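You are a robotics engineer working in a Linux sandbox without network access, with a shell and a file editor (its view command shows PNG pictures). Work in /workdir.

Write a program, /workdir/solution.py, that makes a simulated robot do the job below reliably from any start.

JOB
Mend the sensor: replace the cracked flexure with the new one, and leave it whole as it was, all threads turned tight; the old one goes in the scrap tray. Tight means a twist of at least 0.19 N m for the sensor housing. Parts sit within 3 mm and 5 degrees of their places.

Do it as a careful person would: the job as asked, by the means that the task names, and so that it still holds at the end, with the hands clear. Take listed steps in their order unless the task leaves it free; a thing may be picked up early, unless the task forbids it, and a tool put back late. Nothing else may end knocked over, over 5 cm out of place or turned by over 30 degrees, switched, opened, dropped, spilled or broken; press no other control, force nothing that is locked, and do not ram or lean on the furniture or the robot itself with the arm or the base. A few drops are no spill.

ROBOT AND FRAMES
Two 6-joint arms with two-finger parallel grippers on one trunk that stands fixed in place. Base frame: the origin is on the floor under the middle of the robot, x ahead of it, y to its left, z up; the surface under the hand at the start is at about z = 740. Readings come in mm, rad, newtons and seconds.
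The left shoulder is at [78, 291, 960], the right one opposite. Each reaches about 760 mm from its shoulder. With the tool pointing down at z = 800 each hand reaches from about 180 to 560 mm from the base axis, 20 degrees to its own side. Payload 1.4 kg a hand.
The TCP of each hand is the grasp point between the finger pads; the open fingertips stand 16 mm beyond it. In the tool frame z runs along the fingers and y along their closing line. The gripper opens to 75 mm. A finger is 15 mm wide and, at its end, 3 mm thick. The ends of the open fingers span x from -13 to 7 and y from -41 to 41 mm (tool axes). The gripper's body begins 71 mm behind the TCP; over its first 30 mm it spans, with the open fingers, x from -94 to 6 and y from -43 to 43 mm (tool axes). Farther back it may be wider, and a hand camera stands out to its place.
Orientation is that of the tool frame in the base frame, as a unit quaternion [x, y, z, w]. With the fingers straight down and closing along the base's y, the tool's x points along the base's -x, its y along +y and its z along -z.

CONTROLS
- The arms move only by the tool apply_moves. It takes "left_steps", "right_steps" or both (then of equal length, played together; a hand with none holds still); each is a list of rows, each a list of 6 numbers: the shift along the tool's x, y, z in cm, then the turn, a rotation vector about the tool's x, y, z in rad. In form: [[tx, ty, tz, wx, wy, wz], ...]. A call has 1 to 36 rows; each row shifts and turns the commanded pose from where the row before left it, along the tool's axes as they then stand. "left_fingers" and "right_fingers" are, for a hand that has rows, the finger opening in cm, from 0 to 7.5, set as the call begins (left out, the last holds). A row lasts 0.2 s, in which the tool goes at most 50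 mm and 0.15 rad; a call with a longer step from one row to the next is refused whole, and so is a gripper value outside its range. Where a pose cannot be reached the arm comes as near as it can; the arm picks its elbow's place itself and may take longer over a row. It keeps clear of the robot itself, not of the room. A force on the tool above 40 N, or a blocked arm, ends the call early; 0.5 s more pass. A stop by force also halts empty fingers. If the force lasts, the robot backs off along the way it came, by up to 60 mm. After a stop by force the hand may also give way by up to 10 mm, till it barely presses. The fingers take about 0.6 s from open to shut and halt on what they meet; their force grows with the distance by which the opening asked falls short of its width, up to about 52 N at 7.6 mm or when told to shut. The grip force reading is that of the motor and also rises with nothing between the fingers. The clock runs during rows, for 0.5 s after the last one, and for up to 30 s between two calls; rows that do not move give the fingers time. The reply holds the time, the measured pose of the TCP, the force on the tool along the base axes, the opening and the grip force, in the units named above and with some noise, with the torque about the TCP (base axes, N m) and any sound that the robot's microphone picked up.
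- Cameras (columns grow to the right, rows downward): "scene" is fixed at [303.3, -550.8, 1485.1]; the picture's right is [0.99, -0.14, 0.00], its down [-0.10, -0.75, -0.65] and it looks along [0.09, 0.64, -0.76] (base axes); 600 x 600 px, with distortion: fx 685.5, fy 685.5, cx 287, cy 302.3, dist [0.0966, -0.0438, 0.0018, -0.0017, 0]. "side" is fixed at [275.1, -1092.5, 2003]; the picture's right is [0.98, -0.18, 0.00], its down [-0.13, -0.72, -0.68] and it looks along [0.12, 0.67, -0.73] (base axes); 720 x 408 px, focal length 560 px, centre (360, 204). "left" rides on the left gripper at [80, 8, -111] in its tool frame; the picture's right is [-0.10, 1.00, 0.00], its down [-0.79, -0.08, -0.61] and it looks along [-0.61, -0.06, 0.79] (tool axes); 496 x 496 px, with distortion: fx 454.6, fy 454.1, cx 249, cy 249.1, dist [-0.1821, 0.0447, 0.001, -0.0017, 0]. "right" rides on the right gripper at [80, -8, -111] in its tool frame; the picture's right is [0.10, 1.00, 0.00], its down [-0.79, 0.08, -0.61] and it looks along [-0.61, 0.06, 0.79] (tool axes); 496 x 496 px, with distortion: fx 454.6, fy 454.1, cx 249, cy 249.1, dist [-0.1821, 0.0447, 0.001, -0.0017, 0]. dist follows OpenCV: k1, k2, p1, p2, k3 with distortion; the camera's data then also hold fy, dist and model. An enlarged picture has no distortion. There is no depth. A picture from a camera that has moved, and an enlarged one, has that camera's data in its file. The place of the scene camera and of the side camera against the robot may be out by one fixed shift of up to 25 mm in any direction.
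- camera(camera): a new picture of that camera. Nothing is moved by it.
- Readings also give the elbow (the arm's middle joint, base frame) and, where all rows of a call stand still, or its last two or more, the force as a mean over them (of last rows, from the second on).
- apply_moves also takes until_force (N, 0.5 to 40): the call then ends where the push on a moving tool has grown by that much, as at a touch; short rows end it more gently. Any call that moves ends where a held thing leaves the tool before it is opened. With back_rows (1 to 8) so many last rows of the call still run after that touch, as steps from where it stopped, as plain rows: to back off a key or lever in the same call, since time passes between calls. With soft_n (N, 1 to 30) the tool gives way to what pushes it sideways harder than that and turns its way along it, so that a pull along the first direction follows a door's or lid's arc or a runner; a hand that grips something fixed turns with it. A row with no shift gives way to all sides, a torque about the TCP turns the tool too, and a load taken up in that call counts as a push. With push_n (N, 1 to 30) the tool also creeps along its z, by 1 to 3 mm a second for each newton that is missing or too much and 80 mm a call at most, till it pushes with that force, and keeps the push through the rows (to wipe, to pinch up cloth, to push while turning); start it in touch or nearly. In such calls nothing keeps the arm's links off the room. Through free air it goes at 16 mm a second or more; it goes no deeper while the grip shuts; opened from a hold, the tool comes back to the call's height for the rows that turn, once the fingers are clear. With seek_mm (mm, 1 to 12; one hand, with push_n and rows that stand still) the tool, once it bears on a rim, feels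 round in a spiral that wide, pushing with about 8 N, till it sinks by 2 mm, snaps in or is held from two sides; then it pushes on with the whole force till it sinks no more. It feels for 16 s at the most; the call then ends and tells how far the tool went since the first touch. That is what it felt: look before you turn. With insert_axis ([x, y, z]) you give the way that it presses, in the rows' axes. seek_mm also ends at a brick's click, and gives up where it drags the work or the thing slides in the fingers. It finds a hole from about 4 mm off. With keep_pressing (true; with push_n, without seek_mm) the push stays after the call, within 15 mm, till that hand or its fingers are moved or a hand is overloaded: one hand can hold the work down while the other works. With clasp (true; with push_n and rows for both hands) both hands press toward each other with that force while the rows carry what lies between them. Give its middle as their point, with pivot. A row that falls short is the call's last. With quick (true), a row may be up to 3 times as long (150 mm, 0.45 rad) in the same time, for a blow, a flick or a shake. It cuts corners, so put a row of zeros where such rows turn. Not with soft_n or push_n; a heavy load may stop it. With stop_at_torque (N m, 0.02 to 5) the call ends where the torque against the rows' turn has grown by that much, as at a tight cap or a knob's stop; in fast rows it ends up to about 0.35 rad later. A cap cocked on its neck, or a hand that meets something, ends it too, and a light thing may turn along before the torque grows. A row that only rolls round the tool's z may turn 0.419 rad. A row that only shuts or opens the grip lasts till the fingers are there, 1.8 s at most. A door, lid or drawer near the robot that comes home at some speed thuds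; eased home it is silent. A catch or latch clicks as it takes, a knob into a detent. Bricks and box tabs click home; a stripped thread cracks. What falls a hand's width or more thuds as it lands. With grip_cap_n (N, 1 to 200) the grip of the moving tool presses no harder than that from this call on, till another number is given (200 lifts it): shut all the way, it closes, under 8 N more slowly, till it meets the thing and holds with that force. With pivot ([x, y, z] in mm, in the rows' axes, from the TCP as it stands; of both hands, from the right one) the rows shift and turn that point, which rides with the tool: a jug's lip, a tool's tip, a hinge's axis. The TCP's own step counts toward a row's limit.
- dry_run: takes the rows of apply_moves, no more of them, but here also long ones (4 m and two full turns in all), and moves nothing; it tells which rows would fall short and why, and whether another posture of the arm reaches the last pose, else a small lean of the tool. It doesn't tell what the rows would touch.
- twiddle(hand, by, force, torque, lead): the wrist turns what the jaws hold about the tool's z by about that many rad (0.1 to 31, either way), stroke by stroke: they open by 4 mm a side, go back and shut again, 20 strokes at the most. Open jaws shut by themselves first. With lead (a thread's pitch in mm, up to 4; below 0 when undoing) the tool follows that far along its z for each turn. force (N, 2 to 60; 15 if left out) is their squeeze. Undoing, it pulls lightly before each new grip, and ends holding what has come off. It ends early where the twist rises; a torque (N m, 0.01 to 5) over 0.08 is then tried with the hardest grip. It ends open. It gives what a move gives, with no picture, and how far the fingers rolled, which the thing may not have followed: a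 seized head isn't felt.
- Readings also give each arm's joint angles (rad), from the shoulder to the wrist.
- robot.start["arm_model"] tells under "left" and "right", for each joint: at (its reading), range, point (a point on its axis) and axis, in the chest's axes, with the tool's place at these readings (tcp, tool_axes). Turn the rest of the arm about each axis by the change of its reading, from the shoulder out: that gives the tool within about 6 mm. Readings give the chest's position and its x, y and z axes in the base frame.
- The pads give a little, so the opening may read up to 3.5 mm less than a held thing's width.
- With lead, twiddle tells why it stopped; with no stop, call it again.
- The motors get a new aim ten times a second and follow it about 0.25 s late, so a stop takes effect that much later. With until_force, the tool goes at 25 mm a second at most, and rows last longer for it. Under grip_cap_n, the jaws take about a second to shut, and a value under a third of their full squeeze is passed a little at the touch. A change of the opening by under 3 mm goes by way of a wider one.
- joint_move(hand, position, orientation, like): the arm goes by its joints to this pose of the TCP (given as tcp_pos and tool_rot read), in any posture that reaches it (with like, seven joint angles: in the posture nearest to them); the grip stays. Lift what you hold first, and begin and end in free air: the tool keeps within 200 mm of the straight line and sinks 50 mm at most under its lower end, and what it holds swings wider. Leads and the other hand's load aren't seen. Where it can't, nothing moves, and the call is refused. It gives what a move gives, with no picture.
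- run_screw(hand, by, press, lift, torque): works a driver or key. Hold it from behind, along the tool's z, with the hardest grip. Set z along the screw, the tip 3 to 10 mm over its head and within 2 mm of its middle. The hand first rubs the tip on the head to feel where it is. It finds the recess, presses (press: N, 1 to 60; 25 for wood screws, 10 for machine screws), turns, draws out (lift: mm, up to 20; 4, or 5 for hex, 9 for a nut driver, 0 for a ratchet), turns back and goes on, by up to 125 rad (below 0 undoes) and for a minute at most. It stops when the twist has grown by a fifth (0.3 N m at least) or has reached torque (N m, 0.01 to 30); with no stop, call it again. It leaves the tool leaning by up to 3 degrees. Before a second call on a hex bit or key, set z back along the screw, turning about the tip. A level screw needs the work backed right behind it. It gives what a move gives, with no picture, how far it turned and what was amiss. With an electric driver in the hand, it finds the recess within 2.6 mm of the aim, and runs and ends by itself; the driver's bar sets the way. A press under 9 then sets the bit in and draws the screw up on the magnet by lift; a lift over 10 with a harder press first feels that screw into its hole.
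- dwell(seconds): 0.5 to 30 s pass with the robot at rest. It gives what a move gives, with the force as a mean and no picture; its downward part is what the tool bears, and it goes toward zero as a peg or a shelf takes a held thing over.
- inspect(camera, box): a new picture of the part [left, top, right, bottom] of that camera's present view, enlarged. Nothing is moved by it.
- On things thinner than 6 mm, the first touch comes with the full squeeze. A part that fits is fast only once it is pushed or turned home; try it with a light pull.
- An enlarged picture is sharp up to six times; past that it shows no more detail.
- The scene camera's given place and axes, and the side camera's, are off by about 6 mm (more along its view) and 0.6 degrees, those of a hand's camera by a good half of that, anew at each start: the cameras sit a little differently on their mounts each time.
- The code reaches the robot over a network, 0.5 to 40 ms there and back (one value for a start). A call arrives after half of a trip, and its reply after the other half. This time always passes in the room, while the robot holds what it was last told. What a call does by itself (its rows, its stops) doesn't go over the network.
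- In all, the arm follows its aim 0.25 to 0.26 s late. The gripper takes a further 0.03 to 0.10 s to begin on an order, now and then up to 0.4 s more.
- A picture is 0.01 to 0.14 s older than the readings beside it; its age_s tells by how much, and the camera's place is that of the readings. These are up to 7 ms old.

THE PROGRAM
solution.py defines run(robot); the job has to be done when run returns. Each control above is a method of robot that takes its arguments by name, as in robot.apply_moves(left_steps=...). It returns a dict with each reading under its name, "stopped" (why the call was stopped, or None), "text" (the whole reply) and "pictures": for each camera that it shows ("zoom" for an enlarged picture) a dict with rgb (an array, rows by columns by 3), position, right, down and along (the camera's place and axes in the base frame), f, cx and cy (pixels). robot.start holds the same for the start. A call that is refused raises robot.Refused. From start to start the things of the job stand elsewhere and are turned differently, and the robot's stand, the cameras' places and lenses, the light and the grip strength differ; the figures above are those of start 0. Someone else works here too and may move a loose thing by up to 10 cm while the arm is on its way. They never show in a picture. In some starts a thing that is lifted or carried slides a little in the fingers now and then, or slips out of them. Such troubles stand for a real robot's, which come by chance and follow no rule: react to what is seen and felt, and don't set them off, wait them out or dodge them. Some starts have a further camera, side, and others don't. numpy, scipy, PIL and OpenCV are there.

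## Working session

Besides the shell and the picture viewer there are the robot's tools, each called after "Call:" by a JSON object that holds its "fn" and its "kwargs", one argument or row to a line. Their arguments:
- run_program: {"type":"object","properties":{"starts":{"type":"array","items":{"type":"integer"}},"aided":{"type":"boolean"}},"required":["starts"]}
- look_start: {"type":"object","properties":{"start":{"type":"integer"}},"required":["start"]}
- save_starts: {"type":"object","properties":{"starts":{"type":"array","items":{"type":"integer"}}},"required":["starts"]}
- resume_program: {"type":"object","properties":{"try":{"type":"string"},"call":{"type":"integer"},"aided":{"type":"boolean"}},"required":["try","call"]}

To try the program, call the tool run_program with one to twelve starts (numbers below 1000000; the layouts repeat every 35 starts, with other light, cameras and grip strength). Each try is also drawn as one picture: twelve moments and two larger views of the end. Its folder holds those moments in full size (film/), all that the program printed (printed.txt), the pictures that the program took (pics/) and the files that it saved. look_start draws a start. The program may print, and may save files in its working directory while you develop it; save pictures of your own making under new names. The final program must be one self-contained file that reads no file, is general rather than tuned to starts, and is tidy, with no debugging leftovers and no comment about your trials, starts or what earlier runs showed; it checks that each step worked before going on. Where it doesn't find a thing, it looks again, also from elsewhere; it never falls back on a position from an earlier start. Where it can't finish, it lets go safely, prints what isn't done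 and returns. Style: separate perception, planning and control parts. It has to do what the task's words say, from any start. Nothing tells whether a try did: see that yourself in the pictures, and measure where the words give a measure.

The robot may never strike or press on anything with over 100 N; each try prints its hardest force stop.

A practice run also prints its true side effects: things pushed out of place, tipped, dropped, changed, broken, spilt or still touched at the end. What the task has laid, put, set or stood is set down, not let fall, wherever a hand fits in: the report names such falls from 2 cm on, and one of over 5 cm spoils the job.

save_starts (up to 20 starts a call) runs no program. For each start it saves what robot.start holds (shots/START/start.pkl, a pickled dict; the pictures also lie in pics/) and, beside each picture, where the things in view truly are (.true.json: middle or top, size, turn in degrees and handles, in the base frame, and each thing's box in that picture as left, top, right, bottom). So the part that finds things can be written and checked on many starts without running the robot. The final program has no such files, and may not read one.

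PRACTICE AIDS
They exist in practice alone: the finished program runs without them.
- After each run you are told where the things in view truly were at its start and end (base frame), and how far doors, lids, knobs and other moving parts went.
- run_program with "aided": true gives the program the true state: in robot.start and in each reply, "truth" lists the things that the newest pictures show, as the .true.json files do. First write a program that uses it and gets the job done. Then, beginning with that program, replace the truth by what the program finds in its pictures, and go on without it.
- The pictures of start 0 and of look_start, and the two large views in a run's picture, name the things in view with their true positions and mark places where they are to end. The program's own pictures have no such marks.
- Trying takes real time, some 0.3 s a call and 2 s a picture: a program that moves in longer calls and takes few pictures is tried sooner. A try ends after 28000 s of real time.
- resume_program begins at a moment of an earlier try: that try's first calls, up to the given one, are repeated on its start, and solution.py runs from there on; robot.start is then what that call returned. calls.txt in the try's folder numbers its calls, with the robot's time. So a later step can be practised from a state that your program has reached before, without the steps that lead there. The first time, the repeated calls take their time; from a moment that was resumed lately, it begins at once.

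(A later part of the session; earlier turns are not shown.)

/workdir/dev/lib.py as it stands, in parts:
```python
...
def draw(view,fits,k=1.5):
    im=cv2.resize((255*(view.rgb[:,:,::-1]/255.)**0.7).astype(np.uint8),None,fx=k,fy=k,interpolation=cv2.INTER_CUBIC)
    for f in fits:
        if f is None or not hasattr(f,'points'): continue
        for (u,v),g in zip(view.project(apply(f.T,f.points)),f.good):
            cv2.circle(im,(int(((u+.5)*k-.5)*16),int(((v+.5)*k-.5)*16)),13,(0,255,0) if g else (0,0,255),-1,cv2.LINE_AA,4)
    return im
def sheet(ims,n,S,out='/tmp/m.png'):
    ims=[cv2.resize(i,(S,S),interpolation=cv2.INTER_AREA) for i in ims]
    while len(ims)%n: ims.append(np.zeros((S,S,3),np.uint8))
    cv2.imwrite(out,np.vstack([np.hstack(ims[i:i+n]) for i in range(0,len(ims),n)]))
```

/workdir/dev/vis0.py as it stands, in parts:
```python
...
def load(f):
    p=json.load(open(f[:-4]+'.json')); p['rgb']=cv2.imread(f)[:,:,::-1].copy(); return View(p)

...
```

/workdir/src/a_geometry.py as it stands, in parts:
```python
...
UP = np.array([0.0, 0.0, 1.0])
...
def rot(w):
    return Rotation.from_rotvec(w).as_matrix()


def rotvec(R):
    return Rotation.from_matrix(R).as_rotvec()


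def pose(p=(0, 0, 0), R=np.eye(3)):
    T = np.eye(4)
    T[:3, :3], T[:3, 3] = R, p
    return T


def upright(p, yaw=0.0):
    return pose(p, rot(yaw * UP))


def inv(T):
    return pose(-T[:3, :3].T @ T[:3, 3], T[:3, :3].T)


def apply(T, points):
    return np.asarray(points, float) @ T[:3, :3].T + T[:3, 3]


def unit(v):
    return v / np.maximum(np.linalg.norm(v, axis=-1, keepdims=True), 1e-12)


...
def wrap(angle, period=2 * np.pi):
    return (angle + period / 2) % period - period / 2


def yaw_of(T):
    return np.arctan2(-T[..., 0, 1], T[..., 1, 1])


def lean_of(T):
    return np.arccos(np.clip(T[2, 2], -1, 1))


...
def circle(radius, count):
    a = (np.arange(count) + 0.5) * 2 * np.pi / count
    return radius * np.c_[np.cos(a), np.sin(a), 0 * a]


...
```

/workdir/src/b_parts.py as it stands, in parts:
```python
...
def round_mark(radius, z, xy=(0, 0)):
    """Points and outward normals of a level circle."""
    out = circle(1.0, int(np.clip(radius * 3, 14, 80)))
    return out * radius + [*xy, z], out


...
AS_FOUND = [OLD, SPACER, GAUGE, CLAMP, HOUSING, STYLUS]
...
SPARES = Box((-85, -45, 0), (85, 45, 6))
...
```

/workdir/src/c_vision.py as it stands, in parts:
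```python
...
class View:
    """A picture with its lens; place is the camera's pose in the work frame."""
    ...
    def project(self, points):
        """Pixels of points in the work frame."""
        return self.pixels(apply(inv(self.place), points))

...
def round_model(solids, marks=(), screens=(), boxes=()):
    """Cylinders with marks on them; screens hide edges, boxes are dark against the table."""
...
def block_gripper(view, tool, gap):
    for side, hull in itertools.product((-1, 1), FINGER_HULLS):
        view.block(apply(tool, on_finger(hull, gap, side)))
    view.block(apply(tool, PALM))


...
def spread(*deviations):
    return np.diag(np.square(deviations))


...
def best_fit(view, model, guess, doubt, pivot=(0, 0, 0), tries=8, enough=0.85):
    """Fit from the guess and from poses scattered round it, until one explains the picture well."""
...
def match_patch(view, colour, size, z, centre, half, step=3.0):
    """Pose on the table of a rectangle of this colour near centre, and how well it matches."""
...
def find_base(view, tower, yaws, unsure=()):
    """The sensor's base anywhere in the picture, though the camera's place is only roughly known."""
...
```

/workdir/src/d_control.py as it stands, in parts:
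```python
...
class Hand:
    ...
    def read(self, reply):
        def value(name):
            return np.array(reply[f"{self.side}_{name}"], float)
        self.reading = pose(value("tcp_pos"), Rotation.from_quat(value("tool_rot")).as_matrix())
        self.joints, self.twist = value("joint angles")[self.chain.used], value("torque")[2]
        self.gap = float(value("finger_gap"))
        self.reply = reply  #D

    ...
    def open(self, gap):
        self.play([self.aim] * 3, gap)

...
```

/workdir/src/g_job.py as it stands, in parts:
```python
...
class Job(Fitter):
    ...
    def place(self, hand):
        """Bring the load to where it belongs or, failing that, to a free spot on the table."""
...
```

```bash
cd /workdir && ls runs/ | tail -3; ls runs/017_start0 runs/017_start0/dbg runs/017_start0/views runs/017_start0/states; cat runs/017_start0/log.txt | head -120; cat dev/lib.py; cat dev/mont.py
```

```text
015_start0
016_start0
017_start0
runs/017_start0:
calls.txt
dbg
film
film.png
log.txt
pics
printed.txt
solution.py
states
trace.txt

runs/017_start0/dbg:
0000_001_find.jpg
0000_002_find.jpg
0000_003_base.jpg
0000_004_clue.jpg
0000_005_base.jpg
0000_006_clue.jpg
0005_007_base.jpg
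0005_008_clue.jpg
0008_009_base.jpg
0008_010_clue.jpg
0011_011_base.jpg
0011_012_clue.jpg
0014_013_nobase.jpg
0014_014_clue.jpg
0014_015_observe.jpg
0017_016_nobase.jpg
0017_017_tray.jpg
0020_018_base.jpg
0020_019_socket.jpg
0023_020_base.jpg
0025_021_base.jpg
0027_022_base.jpg
0032_023_held.jpg
0032_024_base.jpg
0032_025_socket.jpg
0036_026_held.jpg
0036_027_base.jpg
0039_028_held.jpg
0039_029_base.jpg
0039_030_socket.jpg
0042_031_held.jpg
0042_032_base.jpg
0045_033_held.jpg
0045_034_nobase.jpg
0048_035_held.jpg
0048_036_base.jpg
0048_037_socket.jpg
0051_038_held.jpg
0051_039_nobase.jpg
0054_040_held.jpg
0054_041_base.jpg
0057_042_held.jpg
0057_043_base.jpg
0057_044_socket.jpg
0060_045_held.jpg
0060_046_base.jpg
0063_047_held.jpg
0063_048_base.jpg
0066_049_held.jpg
0066_050_nobase.jpg
0069_051_held.jpg
0069_052_base.jpg
0069_053_socket.jpg
0072_054_held.jpg
0072_055_nobase.jpg
0075_056_held.jpg
0075_057_base.jpg
0078_058_held.jpg
0078_059_base.jpg
0078_060_socket.jpg
0081_061_held.jpg
0081_062_base.jpg
0084_063_held.jpg
0084_064_nobase.jpg
0087_065_held.jpg
0087_066_base.jpg
0087_067_socket.jpg
0090_068_held.jpg
0090_069_base.jpg
0090_070_socket.jpg
0094_071_held.jpg
0094_072_base.jpg
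0097_073_held.jpg
0097_074_base.jpg
0097_075_socket.jpg
0100_076_held.jpg
0100_077_base.jpg
0103_078_held.jpg
0103_079_nobase.jpg
0106_080_held.jpg
0106_081_base.jpg
0106_082_socket.jpg
0109_083_held.jpg
0109_084_nobase.jpg
0112_085_held.jpg
0112_086_base.jpg
0115_087_held.jpg
0115_088_base.jpg
0115_089_socket.jpg
0118_090_held.jpg
0118_091_base.jpg
0121_092_held.jpg
0121_093_base.jpg
0124_094_held.jpg
0124_095_nobase.jpg
0127_096_held.jpg
0127_097_base.jpg
0127_098_socket.jpg
0130_099_held.jpg
0130_100_nobase.jpg
0133_101_held.jpg
0133_102_base.jpg
0136_103_held.jpg
0136_104_base.jpg
0136_105_socket.jpg
0139_106_held.jpg
0139_107_base.jpg
0139_108_socket.jpg
0143_109_held.jpg
0143_110_base.jpg
0146_111_held.jpg
0146_112_base.jpg
0146_113_socket.jpg
0149_114_held.jpg
0149_115_base.jpg
0152_116_held.jpg
0152_117_nobase.jpg
0155_118_held.jpg
0155_119_base.jpg
0155_120_socket.jpg
0158_121_held.jpg
0158_122_nobase.jpg
0161_123_held.jpg
0161_124_base.jpg
0164_125_held.jpg
0164_126_base.jpg
0164_127_socket.jpg
0167_128_held.jpg
0167_129_base.jpg
0170_130_held.jpg
0170_131_base.jpg
0173_132_held.jpg
0173_133_nobase.jpg
0176_134_held.jpg
0176_135_base.jpg
0176_136_socket.jpg
0179_137_held.jpg
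0179_138_nobase.jpg
0182_139_held.jpg
0182_140_base.jpg
0185_141_held.jpg
0185_142_base.jpg
0185_143_socket.jpg
0188_144_held.jpg
0188_145_base.jpg
0188_146_socket.jpg
0190_147_held.jpg
0190_148_base.jpg
0190_149_socket.jpg
0194_150_held.jpg
0194_151_base.jpg
0197_152_held.jpg
0197_153_base.jpg
0197_154_socket.jpg
0200_155_held.jpg
0200_156_base.jpg
0203_157_held.jpg
0203_158_nobase.jpg
0206_159_held.jpg
0206_160_base.jpg
0206_161_socket.jpg
0209_162_held.jpg
0209_163_nobase.jpg
0212_164_held.jpg
0212_165_base.jpg
0215_166_held.jpg
0215_167_base.jpg
0215_168_socket.jpg
0218_169_held.jpg
0218_170_base.jpg
0221_171_held.jpg
0221_172_base.jpg
0224_173_held.jpg
0224_174_nobase.jpg
0227_175_held.jpg
0227_176_base.jpg
0227_177_socket.jpg
0230_178_held.jpg
0230_179_nobase.jpg
0233_180_held.jpg
0233_181_base.jpg
0236_182_held.jpg
0236_183_base.jpg
0236_184_socket.jpg
0239_185_held.jpg
0239_186_base.jpg
0239_187_socket.jpg

runs/017_start0/states:
0.pkl
136.pkl
140.pkl
185.pkl
191.pkl
20.pkl
236.pkl
29.pkl
33.pkl
87.pkl
91.pkl
[0 0s 0]   mount left 1.00 [  81.19    9.68 -109.12]
[0 0s 1] find base left ((0.8251748251748252), 354, ([387.11,  43.85, 736.65]))
[0 0s 1]   mount right 1.00 [  77.02   -6.88 -106.58]
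[0 0s 2] find base right ((0.7589041095890411), 277, ([368.56,  15.33, 719.11]))
[0 0s 2]   mount left 1.00 [  81.18    9.66 -109.14]
[0 0s 3]   base 0.86 371
[0 0s 3]   learn left [ -3.27 -10.91   4.04  -0.76   1.3    0.28] surprise 0.85 noise [1.45 1.28 1.27 0.24 0.24 0.34]
[0 0s 3]   clue new flexure 0.31 [599.65  85.86 737.5 ]
[0 0s 3]   clue tray 0.83 [376.47 218.48 740.  ]
[0 0s 3]   clue socket 0.27 [ 343.47 -132.52  740.  ]
[0 0s 4]   mount right 1.00 [  77.01   -6.9  -106.54]
[0 0s 5]   base 0.92 337
[0 0s 5]   learn right [-1.72 -5.62  8.01  3.89 -2.05 -0.16] surprise 2.59 noise [1.96 1.96 1.65 0.31 0.31 0.35]
[0 0s 6]   clue new flexure 0.69 [ 321.6  -209.82  744.98]
[0 0s 6]   clue tray 0.27 [377.04 208.55 740.  ]
[0 0s 6]   clue socket 0.93 [ 344.04 -139.45  740.  ]
[0 0s 6] === STEP ['cracked flexure', 'brass spacer', 'gauge board', 'pressure ring', 'housing', 'stylus'] [('new flexure', None)] [None, None]
[2 9s 12] viewpoint right [377.84  29.59 765.  ] 0.45 [307.34 -14.46 880.91]
[5 11s 16]   mount right 0.99 [  77.01   -6.89 -106.55]
[5 11s 16]   base 0.83 361
[5 11s 16]   learn right [-7.44 -6.43 -5.73  0.68  0.51  0.25] surprise 9.61 noise [0.66 0.59 0.46 0.17 0.21 0.25]
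[5 11s 17]   clue new flexure 0.63 [549.35 164.51 732.55]
[5 11s 17]   clue tray 0.42 [374.52 203.2  740.  ]
[5 11s 17]   clue socket 0.16 [ 428.52 -135.8   740.  ]
[5 11s 17] viewpoint right [377.84  29.59 765.  ] 0.30 [390.96 -33.99 892.01]
[8 17s 22]   mount right 1.00 [  76.98   -6.91 -106.62]
[8 17s 22]   base 0.78 346
[8 17s 22]   learn right [ 1.67  1.94 -1.11 -0.42 -0.21  0.16] surprise 2.57 noise [0.42 0.7  0.46 0.27 0.14 0.2 ]
[8 17s 23]   clue new flexure 0.14 [332.34 179.66 738.46]
[8 17s 23]   clue tray 0.67 [372.89 244.43 740.  ]
[8 17s 23]   clue socket 0.15 [198.89 196.43 740.  ]
[8 17s 23] viewpoint right [377.84  29.59 765.  ] 0.30 [312.94  31.25 892.  ]
[11 22s 28]   mount right 1.00 [  77.01   -6.91 -106.53]
[11 22s 28]   base 0.86 391
[11 22s 28]   learn right [ 0.61  1.76 -0.33 -0.02  0.17 -0.22] surprise 1.75 noise [0.61 0.36 0.5  0.12 0.2  0.19]
[11 22s 29]   clue new flexure 0.19 [629.28  78.48 743.91]
[11 22s 29]   clue tray 0.30 [381.   208.77 740.  ]
[11 22s 29]   clue socket 0.30 [ 342.   -133.23  740.  ]
[11 22s 29] viewpoint right [ 321.6  -209.82  744.98] 0.45 [ 299.49 -228.55  823.95]
[14 27s 33]   mount right 0.96 [  77.     -6.9  -106.53]
[14 27s 34]   clue new flexure 0.56 [ 321.13 -210.48  742.57]
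[14 27s 34]   clue tray 0.11 [ 531.2  -225.93  740.  ]
[14 27s 34]   clue socket 0.81 [ 342.2  -138.93  740.  ]
[14 27s 34]   observe new flexure 0.72 182 [-0.53 -0.73 -2.31  1.27  0.82  0.27] TRUTH [312.0, -195.0, 746.0] yaw 34.0 tilt 0 mine [ 321.1 -210.6  748.7] yaw -54 lean 0.8
[14 27s 35] viewpoint right [376.47 218.48 740.  ] 2.05 [356.54 120.98 842.2 ]
[17 33s 40]   mount right 1.00 [  77.01   -6.91 -106.56]
[17 33s 41]   clue tray 0.68 [369.5 215.1 740. ]
[17 33s 41]   clue socket 0.16 [252.5 461.1 740. ]
[17 33s 41]   site tray 0.94 132 [ 1.67  7.39  2.86  0.84 -0.19 -0.16]
[17 33s 41] viewpoint right [ 344.04 -139.45  740.  ] 0.45 [ 281.74 -157.73  867.01]
[20 37s 45]   base 0.96 85
[20 37s 45]   learn right [-0.86  0.92 -2.1   0.14 -0.43 -0.12] surprise 0.33 noise [4.52 3.29 5.02 1.29 1.36 0.92]
[20 37s 45]   clue socket 0.88 [ 341.17 -139.38  740.  ]
[20 37s 46]   board 0.88 [ 344.04 -139.45  740.  ] socket 0.66 57 [ 384.46 -138.2   750.45]
[20 37s 46] === STEP ['cracked flexure', 'brass spacer', 'gauge board', 'pressure ring', 'housing', 'stylus'] [('new flexure', ([ 321.1, -210.5,  742.7]))] [None, None]
[20 37s 46] grasp stylus 0.85 right
[23 41s 49]   base 0.83 302
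[23 41s 49]   learn right [ 0.58  0.95 -0.69  0.    0.14  0.04] surprise 0.92 noise [0.46 0.34 0.61 0.14 0.18 0.24]
[25 44s 52]   base 0.79 296
[25 44s 52]   learn right [-1.21  1.51 -0.91  0.05 -0.01  0.07] surprise 12.04 noise [0.33 0.22 0.41 0.12 0.16 0.22]
[27 46s 55]   base 0.81 296
[27 46s 55]   learn right [ 0.26  0.31 -0.26 -0.02  0.02 -0.06] surprise 0.57 noise [0.24 0.15 0.32 0.11 0.14 0.2 ]
[27 46s 55] at grasp [-0.02  0.64 -0.36 -0.12  0.03  0.1 ]
[29 51s 62] === STEP ['cracked flexure', 'brass spacer', 'gauge board', 'pressure ring', 'housing'] [('new flexure', ([ 321.1, -210.5,  742.7]))] [None, 'stylus']
[29 51s 62] site stylus 0.01 ('socket', ([ 384.46, -138.2 ,  750.45]), (0.0))
[32 55s 68]   hold stylus 0.84 81 [ 0.93  0.26 -1.36 -0.07  1.74  0.1 ]
[32 55s 68]   base 0.88 145
[32 55s 68]   learn right [-0.05 -1.79  2.06  0.42 -0.59  0.28] surprise 5.29 noise [1.42 1.54 3.53 0.81 0.47 0.42]
[32 55s 68]   site socket 0.55 41 [ 2.56  0.12 -0.31  0.13 -0.39 -0.  ]
[32 55s 68] !!! TROUBLE the socket is not where it was
[33 56s 70] === STEP ['cracked flexure', 'brass spacer', 'gauge board', 'pressure ring', 'housing'] [('new flexure', ([ 321.1, -210.5,  742.7]))] [None, 'stylus']
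[33 56s 70] viewpoint right [ 384.46 -138.2   740.  ] 0.45 [ 280.48 -162.93  923.04]
[36 59s 74]   hold stylus 0.85 83 [-0.22 -0.26  0.13  0.18 -0.13 -0.29]
[36 59s 74]   base 0.90 252
[36 59s 74]   learn right [-1.77 -0.18  0.54 -0.09 -0.2  -0.58] surprise 1.89 noise [2.28 2.02 1.61 0.47 0.4  0.48]
[36 59s 74]   clue socket 0.64 [ 348.2  -137.64  740.  ]
[36 59s 74] viewpoint right [ 348.2  -137.64  740.  ] 0.45 [ 285.87 -155.83  867.01]
[39 62s 79]   hold stylus 0.87 84 [ 0.03  0.1  -0.27 -0.08 -0.15  0.12]
[39 62s 79]   base 0.92 216
[39 62s 79]   learn right [-0.97 -0.25 -0.67 -0.05 -0.42 -0.43] surprise 3.13 noise [1.86 1.69 1.65 0.46 0.4  0.53]
[39 62s 79]   clue socket 0.61 [ 341.12 -139.6   740.  ]
[39 62s 79]   board 0.60 [ 342.2  -140.64  740.  ] socket 0.00 0 [ 297.42 -141.04  746.01]
[39 62s 79] viewpoint right [247.84  29.59 740.  ] 0.45 [175.23 -48.84 923.04]
[42 66s 84]   hold stylus 0.83 81 [-0.65 -0.1   1.12  0.11  0.14 -0.18]
[42 66s 84]   base 0.99 229
[42 66s 84]   learn right [-3.21 -1.67 -1.47 -0.33 -0.28 -0.01] surprise 4.54 noise [1.92 2.78 1.97 0.44 0.45 0.54]
[42 66s 84]   clue socket 0.32 [ 340.6  -136.08  740.  ]
[42 66s 85] viewpoint right [ 287.84 -160.41  740.  ] 0.60 [ 241.99 -224.04  936.92]
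[45 70s 90]   hold stylus 0.84 82 [ 1.76  0.09 -4.24 -0.3  -1.96  0.49]
[45 70s 90]   clue socket 0.54 [ 340.9  -140.28  740.  ]
[45 70s 90] viewpoint right [ 340.9  -140.28  740.  ] 0.45 [ 278.65 -158.72  867.01]
[48 73s 95]   hold stylus 0.84 82 [ 0.04 -0.14 -0.08  0.09  0.01 -0.12]
[48 73s 95]   base 0.86 230
[48 73s 95]   learn right [-1.89  0.44 -0.71 -0.13 -0.71 -0.68] surprise 3.04 noise [1.85 1.46 1.74 0.44 0.37 0.49]
[48 73s 95]   clue socket 0.60 [ 344.29 -140.76  740.  ]
[48 73s 95]   board 0.60 [ 343.9  -140.28  740.  ] socket 0.00 0 [ 298.83 -139.92  746.06]
[48 73s 95] viewpoint right [287.84 219.59 740.  ] 0.90 [280.38  86.82 905.06]
[51 78s 102]   hold stylus 0.62 61 [-0.34 -0.2   0.81  0.21  0.15 -0.27]
[51 78s 102]   clue socket 0.15 [382.4  450.44 740.  ]
[51 78s 102] viewpoint right [ 447.84 -140.41  740.  ] 0.45 [ 342.34 -157.58  923.04]
[54 82s 107]   hold stylus 0.85 82 [-0.3   0.18  1.62  0.03  1.58 -0.03]
[54 82s 107]   base 0.97 154
[54 82s 107]   learn right [-1.37 -0.37  0.64  0.44 -0.15  0.38] surprise 4.79 noise [2.21 2.43 3.71 0.78 0.61 0.51]
[54 82s 107]   clue socket 0.49 [ 344.55 -140.37  740.  ]
[54 82s 107] viewpoint right [ 344.55 -140.37  740.  ] 0.45 [ 282.19 -158.45  867.01]
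[57 85s 111]   hold stylus 0.85 82 [-0.09 -0.   -0.2  -0.02 -0.13  0.04]
[57 85s 111]   base 0.86 211
[57 85s 111]   learn right [-1.21  0.37 -0.97 -0.17 -0.42 -0.51] surprise 2.21 noise [1.89 1.61 1.7  0.45 0.4  0.53]
[57 85s 112]   clue socket 0.60 [ 341.37 -140.94  740.  ]
[57 85s 112]   board 0.60 [ 341.55 -140.37  740.  ] socket 0.22 4 [ 403.48 -140.16  745.14]
[57 85s 112] viewpoint right [447.84 199.59 740.  ] 1.19 [343.42 117.24 905.06]
[60 91s 120]   hold stylus 0.80 78 [-0.18 -0.02  0.92  0.06  0.38 -0.09]
[60 91s 120]   base 0.83 69
[60 91s 120]   learn right [ 1.02 -0.28 -1.26 -0.37  0.14 -0.27] surprise 1.90 noise [2.16 0.57 2.01 0.29 0.56 0.73]
[60 91s 120]   clue socket 0.16 [684.91 284.83 740.  ]
[60 91s 120] viewpoint right [487.84  29.59 740.  ] 0.64 [390.57 -14.72 923.04]
[63 94s 125]   hold stylus 0.85 82 [-0.45  0.2   0.51 -0.09 -0.11  0.15]
[63 94s 125]   base 0.84 200
[63 94s 125]   learn right [ 1.32  0.94 -2.09  0.27 -0.04  0.27] surprise 4.10 noise [0.72 0.49 0.74 0.2  0.24 0.47]
[63 94s 125]   clue socket 0.16 [723.5   46.93 740.  ]
import glob,sys,time,json
for _f in sorted(glob.glob('/workdir/src/*.py')): exec(compile(''.join(l if not l.rstrip().endswith('#F') else '\n' for l in open(_f)),_f,'exec'))
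def draw(view,fits,k=1.5):
    im=cv2.resize((255*(view.rgb[:,:,::-1]/255.)**0.7).astype(np.uint8),None,fx=k,fy=k,interpolation=cv2.INTER_CUBIC)
    for f in fits:
        if f is None or not hasattr(f,'points'): continue
        for (u,v),g in zip(view.project(apply(f.T,f.points)),f.good):
            cv2.circle(im,(int(((u+.5)*k-.5)*16),int(((v+.5)*k-.5)*16)),13,(0,255,0) if g else (0,0,255),-1,cv2.LINE_AA,4)
    return im
def sheet(ims,n,S,out='/tmp/m.png'):
    ims=[cv2.resize(i,(S,S),interpolation=cv2.INTER_AREA) for i in ims]
    while len(ims)%n: ims.append(np.zeros((S,S,3),np.uint8))
    cv2.imwrite(out,np.vstack([np.hstack(ims[i:i+n]) for i in range(0,len(ims),n)]))
import sys,cv2,numpy as np
out=sys.argv[1]; n=int(sys.argv[2]); S=int(sys.argv[3]); fs=sys.argv[4:]
ims=[]
for f in fs:
    im=cv2.imread(f); h,w=im.shape[:2]; k=S/max(h,w); im=cv2.resize(im,(int(w*k),int(h*k)),interpolation=cv2.INTER_AREA if k<1 else cv2.INTER_CUBIC)
    c=np.zeros((S,S,3),np.uint8); c[:im.shape[0],:im.shape[1]]=im
    c=(255*(c/255.)**(1 if f.endswith("jpg") else 0.7)).astype(np.uint8)
    cv2.putText(c,f.split('/')[-1][:-4],(5,18),0,0.55,(0,255,255),1); ims.append(c)
while len(ims)%n: ims.append(np.zeros((S,S,3),np.uint8))
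cv2.imwrite(out,np.vstack([np.hstack(ims[i:i+n]) for i in range(0,len(ims),n)]))ls: cannot access 'runs/017_start0/views': No such file or directory
```

```bash
cd /workdir && d=runs/017_start0; python dev/mont.py /tmp/m.png 2 744 $d/dbg/0020_019_socket.jpg $d/dbg/0032_023_held.jpg $d/dbg/0032_025_socket.jpg $d/dbg/0027_022_base.jpg; ls $d/pics | head -30; cat $d/calls.txt | head -40
```

```text
000_left.json
000_left.png
000_right.json
000_right.png
000_scene.json
000_scene.png
000_side.json
000_side.png
007_right.json
007_right.png
011_right.json
011_right.png
015_right.json
015_right.png
018_right.json
018_right.png
022_right.json
022_right.png
026_right.json
026_right.png
029_right.json
029_right.png
032_right.json
032_right.png
034_right.json
034_right.png
040_right.json
040_right.png
045_right.json
045_right.png
1 6.4 s dry_run
2 8.7 s apply_moves
3 8.8 s dry_run
4 11.4 s apply_moves
5 11.4 s camera
6 13.2 s dry_run
7 16.7 s apply_moves
8 16.7 s camera
9 17.8 s dry_run
10 22.1 s apply_moves
11 22.2 s camera
12 23.6 s dry_run
13 26.9 s apply_moves
14 26.9 s camera
15 28.8 s dry_run
16 32.8 s apply_moves
17 32.8 s camera
18 33.4 s dry_run
19 37.2 s apply_moves
20 37.2 s camera
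21 38.2 s dry_run
22 41.0 s apply_moves
23 41.0 s camera
24 43.5 s apply_moves
25 43.5 s camera
26 45.5 s apply_moves
27 45.6 s camera
28 48.0 s apply_moves
29 51.4 s apply_moves
30 51.5 s dry_run
31 55.0 s apply_moves
32 55.1 s camera
33 56.3 s apply_moves
34 56.5 s dry_run
35 59.2 s apply_moves
36 59.3 s camera
37 59.6 s dry_run
38 61.8 s apply_moves
39 61.8 s camera
40 62.4 s dry_run
```

View /tmp/m.png

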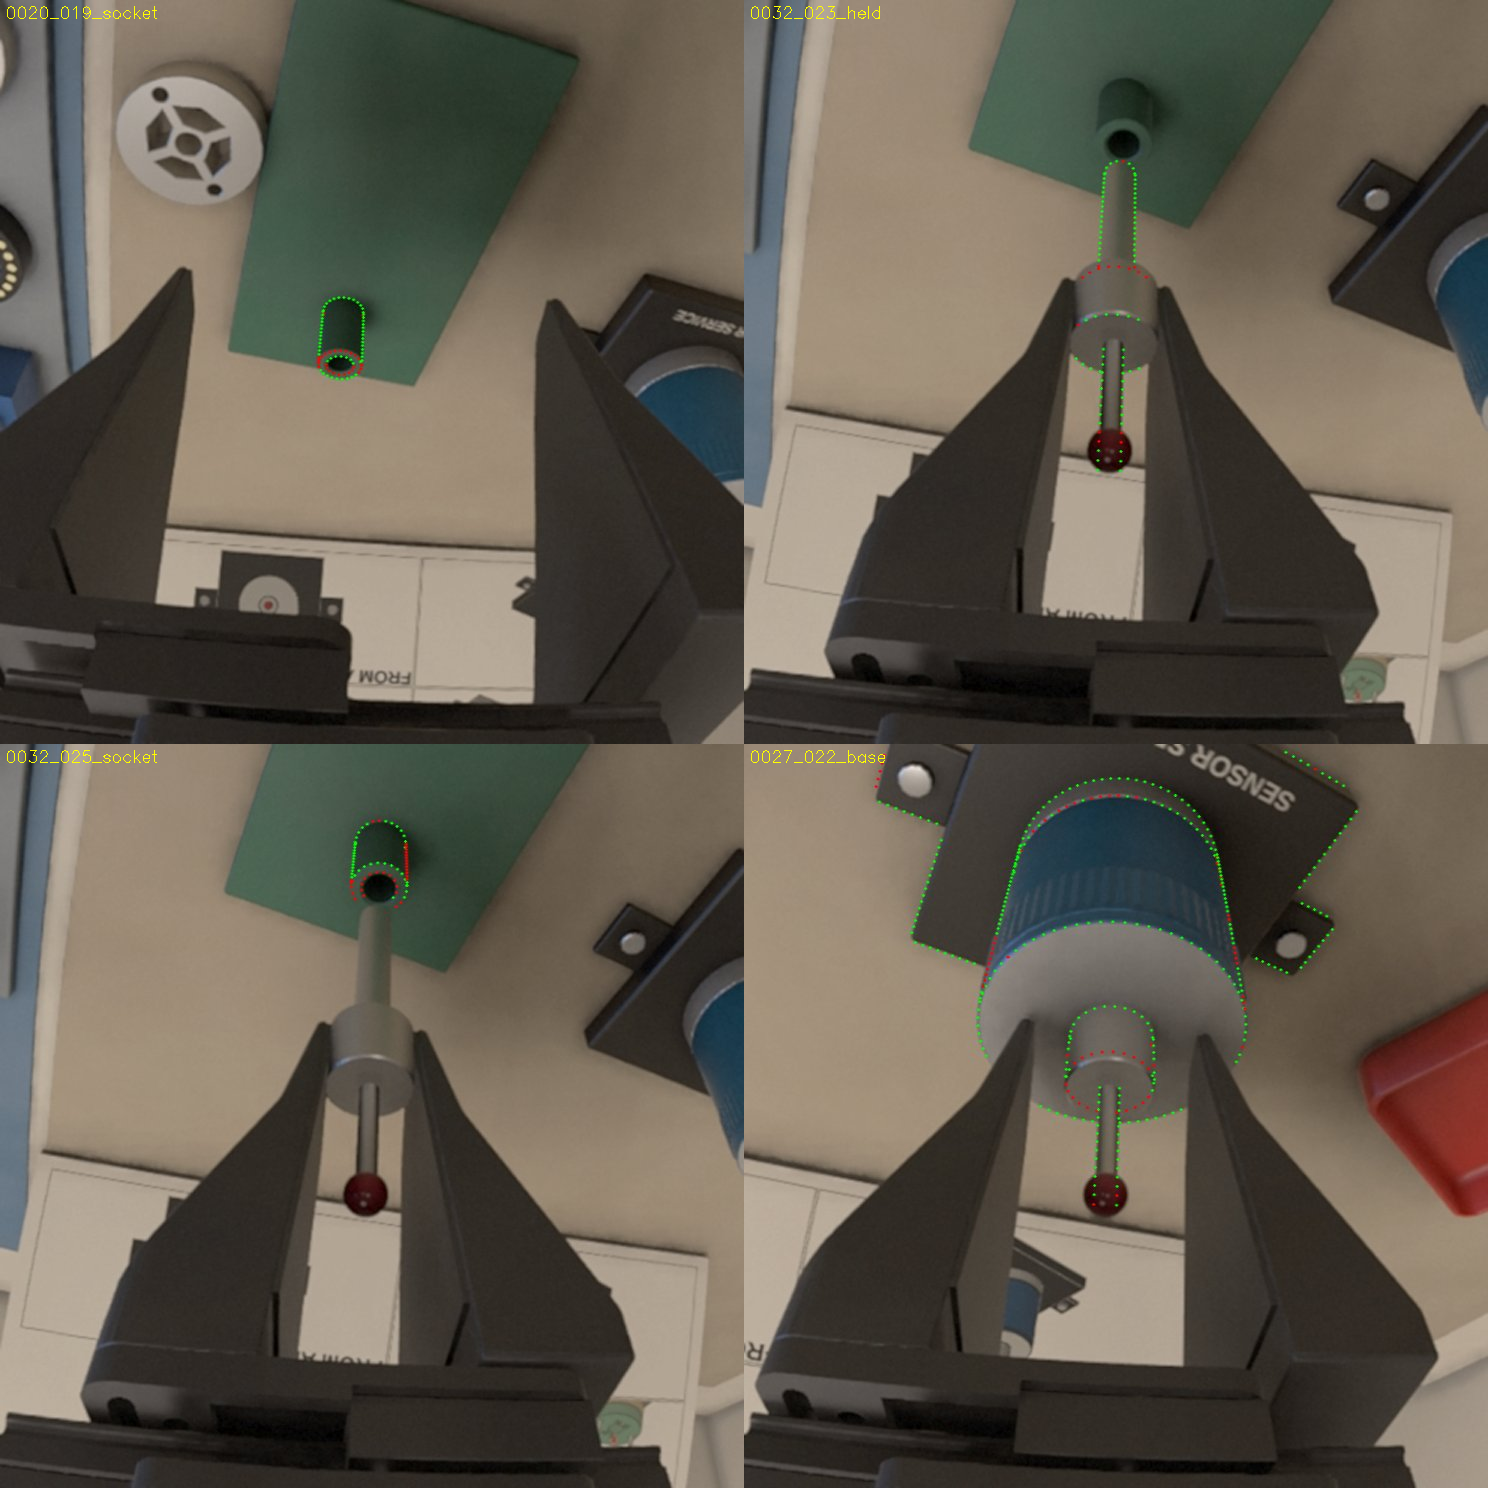

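```bash
cd /workdir && df -h /workdir | tail -1; ls runs/017_start0/pics | wc -l; ls runs/017_start0/pics | grep png | tr '\n' ' '; cat runs/017_start0/pics/022_right.json | head -c 900; python - <<'E'
import json
for t in json.load(open('/workdir/shots/0/pics/000_scene.true.json')):
    if isinstance(t,dict) and any(k in t.get('name','') for k in ('stylus','housing','spares','flex')): print(t)
E
```

```text
/dev/vda        252G  2.0G   80G   3% /
164
000_left.png 000_right.png 000_scene.png 000_side.png 007_right.png 011_right.png 015_right.png 018_right.png 022_right.png 026_right.png 029_right.png 032_right.png 034_right.png 040_right.png 045_right.png 049_right.png 052_right.png 056_right.png 059_right.png 063_right.png 066_right.png 070_right.png 074_right.png 077_right.png 081_right.png 084_right.png 088_right.png 091_right.png 095_right.png 098_right.png 102_right.png 105_right.png 108_right.png 113_right.png 116_right.png 120_right.png 123_right.png 126_right.png 130_right.png 134_right.png 137_right.png 140_right.png 144_right.png 148_right.png 151_right.png 154_right.png 158_right.png 161_right.png 164_right.png 169_right.png 172_right.png 175_right.png 179_right.png 182_right.png 185_right.png 189_right.png 192_right.png 195_right.png 198_right.png 202_right.png 205_right.png 209_right.png 212_right.png 215_right.png 218_right.png 220_right.png 225_right.png 228_right.png 231_right.png 235_right.png 238_right.png 241_right.png 244_right.png 248_right.png 251_right.png 254_right.png 257_right.png 261_right.png 264_right.png 267_right.png 270_right.png 273_right.png {"position": [340.3, 5.4, 901.9], "right": [-0.9826, 0.177, -0.0576], "down": [0.0338, 0.4739, 0.8799], "along": [0.1831, 0.8626, -0.4717], "f": 454.6, "cx": 249.0, "cy": 249.1, "fy": 454.1, "dist":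 [-0.1821, 0.0447, 0.001, -0.0017, 0], "model": "radial", "age_s": 0.05}
```

```bash
cd /workdir && cat > dev/cal1.py <<'E'
exec(open('/workdir/dev/lib.py').read())
from PIL import Image
def load(p):
    d=json.load(open(p[:-4]+'.json')); d['rgb']=np.array(Image.open(p).convert('RGB')); return View(d)
d='/workdir/runs/017_start0/pics/'
ims=[]
for n in ('007','011','015','029','032','034'):
    v=load(d+n+'_right.png')
    fit=find_base(v,AS_FOUND,np.arange(24)*np.pi/24)
    print(n,fit.share,fit.count,fit.T[:3,3])
    # measure stylus pieces in the base frame
    eye=apply(inv(fit.T),v.place[:3,3])
    uv0=v.project(apply(fit.T,[[0,0,36+46.5],[0,0,36+92]]))
    c=uv0.mean(0); h=max(45,np.abs(uv0[0]-uv0[1]).max()*0.75); k=500/(2*h)
    M=np.array([[k,0,-(c[0]-h)*k],[0,k,-(c[1]-h)*k]])
    im=cv2.warpAffine((255*(v.rgb[:,:,::-1]/255.)**0.7).astype(np.uint8),M,(500,500),flags=cv2.INTER_CUBIC)
    def dots(P,col):
        for u,w in v.project(apply(fit.T,P))@M[:,:2].T+M[:,2]: cv2.circle(im,(int(u*16),int(w*16)),14,col,-1,cv2.LINE_AA,4)
    dots(circle(9,40)+(36+46.5)*UP,(0,255,0)); dots(circle(9,40)+(36+60.5)*UP,(0,255,255))
    B=(36+87)*UP; w=unit(B-eye); a=unit(np.cross(w,UP)); b=np.cross(w,a)
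    dots(B+circle(4,24)@np.array([a,b,w]),(255,255,0))
    ims.append(im)
sheet(ims,3,500)
E
python dev/cal1.py
```

```text
007 0.6796338672768879 297 [377.57  18.44 731.02]
011 0.6171171171171171 274 [375.75  18.65 736.13]
015 0.7346491228070176 335 [376.25  18.22 738.55]
029 0.4709976798143852 203 [819.97 211.74 758.88]
032 0.34190231362467866 133 [853.14 222.88 713.26]
034 0.5190839694656488 136 [825.52 111.67 752.29]
```

View /tmp/m.png

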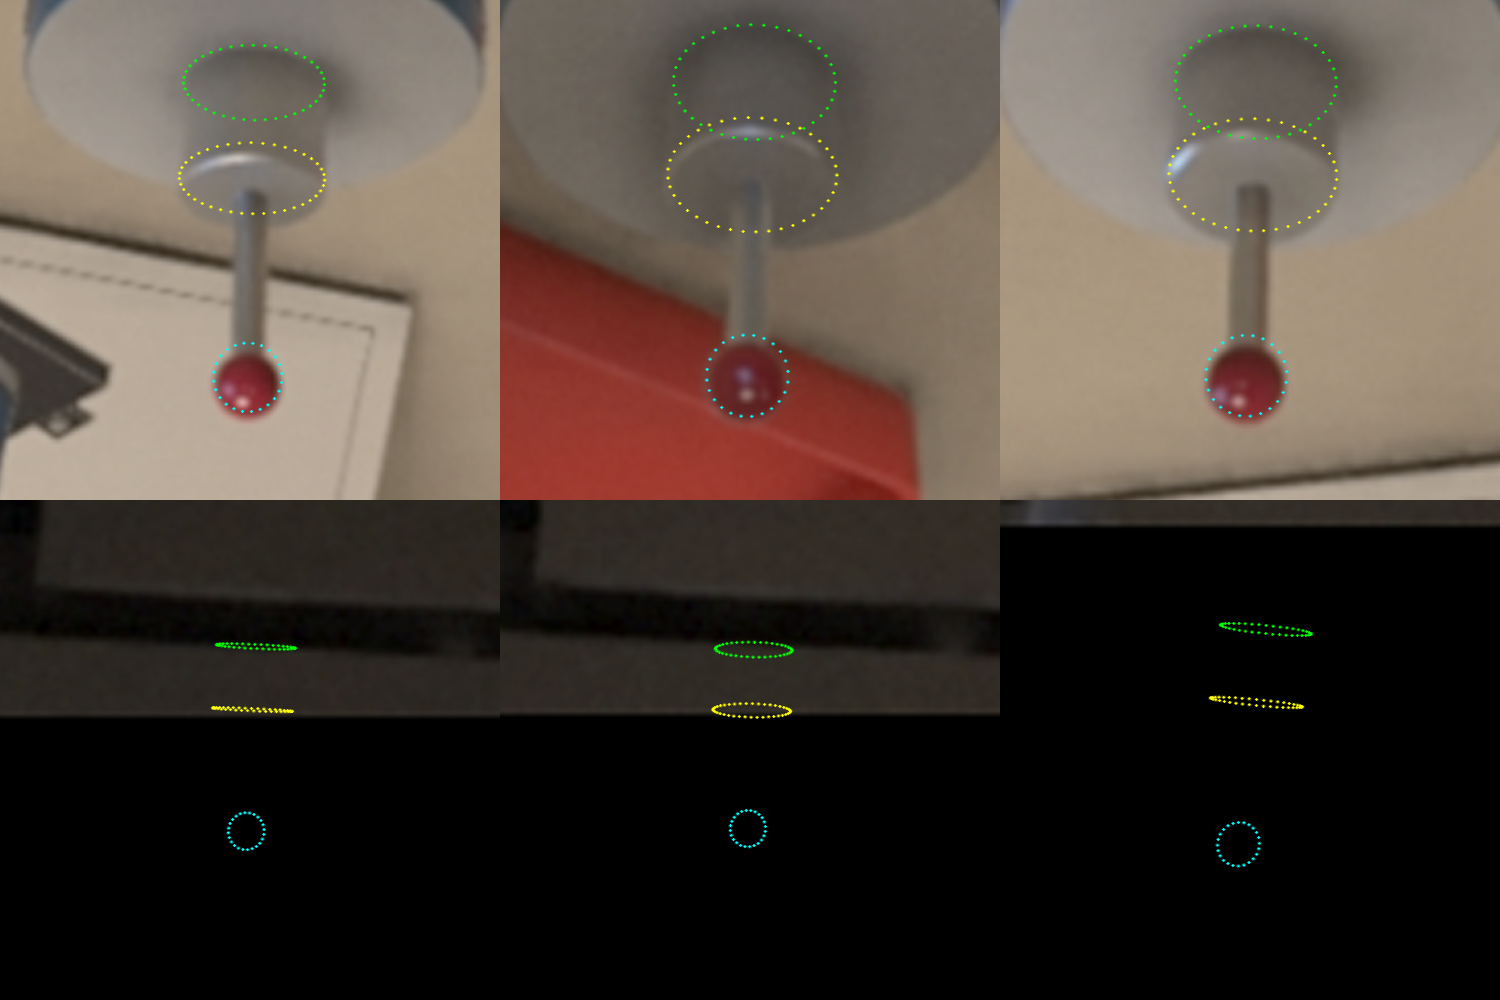

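```bash
cd /workdir && python - <<'E'
import json
d=json.load(open('/workdir/shots/0/pics/000_scene.true.json'))
d=d if isinstance(d,list) else d.get('things',d)
for t in d: print(t)
E
cat > dev/cal2.py <<'E'
exec(open('/workdir/dev/lib.py').read())
from PIL import Image
def load(p):
    d=json.load(open(p[:-4]+'.json')); d['rgb']=np.array(Image.open(p).convert('RGB')); return View(d)
d='/workdir/runs/017_start0/pics/'
ims=[]
for n in ('026','040','018','000'):
    v=load(d+n+'_right.png')
    mount=pose([77,-6.9,-106.5],np.array([[0.10,1,0],[-0.79,0.08,-0.61],[-0.61,0.06,0.79]]).T); mount[:3,:3]=rot(rotvec(mount[:3,:3]))
    block_gripper(v,v.place@inv(mount),17 if n=='040' else 75)
    T,s=match_patch(v,'green',SPARES.high[:2],746,np.array([340,-130,740]),80)
    T=upright(T[:3,3],wrap(yaw_of(T),np.pi))
    m=round_model([],[round_mark(1,0)],boxes=[SPARES])
    fit=best_fit(v,m,T,spread(6,6,10,.05,.05,.06))
    print(n,s,fit.share,fit.count,fit.T[:3,3],np.degrees(lean_of(fit.T)))
    ims.append(draw(v,[fit],1)); 
    uv0=v.project(apply(fit.T,[[45,0,6],[45,0,36]]))
    c=uv0.mean(0); h=45; k=500/(2*h)
    M=np.array([[k,0,-(c[0]-h)*k],[0,k,-(c[1]-h)*k]])
    im=cv2.warpAffine((255*(v.rgb[:,:,::-1]/255.)**0.5).astype(np.uint8),M,(500,500),flags=cv2.INTER_CUBIC)
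    def dots(P,col):
        for u,w in v.project(apply(fit.T,P))@M[:,:2].T+M[:,2]: cv2.circle(im,(int(u*16),int(w*16)),14,col,-1,cv2.LINE_AA,4)
    dots(circle(8.5,40)+[45,0,6],(0,255,0)); dots(circle(8.5,40)+[45,0,36],(0,255,255)); dots(circle(5,24)+[45,0,36],(255,255,0))
    ims.append(im)
sheet(ims,4,420)
E
python dev/cal2.py
```

```text
{'name': 'new flexure', 'centre': [312.0, -195.0, 746.0], 'size': [50.0, 50.0, 12.0], 'yaw': 34.0, 'tilt': 0, 'foot_top_z': [740.0, 752.0], 'box': [222, 479, 267, 527]}
{'name': 'stylus', 'centre': [375.0, 40.0, 821.0], 'size': [18.0, 18.0, 91.0], 'yaw': -90.0, 'tilt': 0, 'foot_top_z': [776.0, 867.0], 'box': [266, 270, 280, 301]}
{'name': 'sensor housing', 'centre': [375.0, 40.0, 793.0], 'size': [58.0, 58.0, 58.0], 'yaw': -90.0, 'tilt': 0, 'foot_top_z': [764.0, 822.0], 'box': [250, 279, 296, 341]}
{'name': 'scrap tray', 'top': [381.0, 227.0, 744.0], 'size': [104.0, 104.0], 'yaw': -113.0}
{'name': 'green spares board', 'centre': [335.0, -125.0, 758.0], 'size': [90.0, 170.0, 36.0], 'yaw': -90.0, 'tilt': 0, 'foot_top_z': [740.0, 776.0], 'box': [184, 404, 335, 490]}
{'name': 'scrap tray', 'centre': [381.0, 227.0, 752.0], 'size': [110.0, 110.0, 25.0], 'yaw': -113.0, 'tilt': 0, 'foot_top_z': [740.0, 765.0], 'box': [216, 201, 303, 269]}
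{'name': 'pattern projector', 'centre': [210.0, -275.0, 771.0], 'size': [28.0, 42.0, 50.0], 'yaw': -90.0, 'tilt': 0, 'foot_top_z': [746.0, 796.0], 'box': [127, 564, 175, 610]}
{'name': 'diffuser ring', 'centre': [292.0, -282.0, 751.0], 'size': [54.0, 54.0, 10.0], 'yaw': -90.0, 'tilt': 0, 'foot_top_z': [746.0, 756.0], 'box': [207, 555, 260, 615]}
{'name': 'ring light', 'centre': [380.0, -282.0, 752.0], 'size': [54.0, 54.0, 12.0], 'yaw': -90.0, 'tilt': 0, 'foot_top_z': [746.0, 758.0], 'box': [293, 542, 345, 601]}
{'name': 'marker ball', 'centre': [200.0, -340.0, 761.0], 'size': [19.0, 19.0, 30.0], 'yaw': -90.0, 'tilt': 0, 'foot_top_z': [746.0, 776.0]}
{'name': 'grey projector board', 'centre': [340.0, -320.0, 748.0], 'size': [150.0, 330.0, 16.0], 'yaw': -90.0, 'tilt': 0, 'foot_top_z': [740.0, 756.0], 'box': [117, 523, 453, 620]}
{'name': 'knurled nut', 'centre': [255.0, -365.0, 754.0], 'size': [27.0, 27.0, 16.0], 'yaw': -90.0, 'tilt': 0, 'foot_top_z': [746.0, 762.0]}
{'name': 'spacer', 'centre': [310.0, -365.0, 761.0], 'size': [18.0, 18.0, 30.0], 'yaw': -90.0, 'tilt': 0, 'foot_top_z': [746.0, 776.0]}
{'name': 'camera', 'centre': [465.0, -282.0, 766.0], 'size': [42.0, 42.0, 40.0], 'yaw': -90.0, 'tilt': 0, 'foot_top_z': [746.0, 786.0], 'box': [374, 527, 428, 585]}
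{'name': 'lens cap', 'centre': [385.0, -362.0, 752.0], 'size': [41.0, 41.0, 12.0], 'yaw': -90.0, 'tilt': 0, 'foot_top_z': [746.0, 758.0]}
{'name': 'long lens', 'centre': [465.0, -360.0, 774.0], 'size': [34.0, 34.0, 55.0], 'yaw': -90.0, 'tilt': 0, 'foot_top_z': [746.0, 801.0], 'box': [409, 606, 444, 619]}
026 0.8427095 0.845 169 [ 331.2  -144.9   735.75] 4.833274187781747
040 0.4165103 0.9583333333333334 92 [ 328.86 -145.32  741.72] 4.4114739029394325
018 0.7263681 0.8020304568527918 158 [ 327.37 -136.54  730.77] 5.184413643030081
000 0.91257036 0.8669724770642202 189 [ 329.08 -153.8   741.67] 5.035780746874749
```

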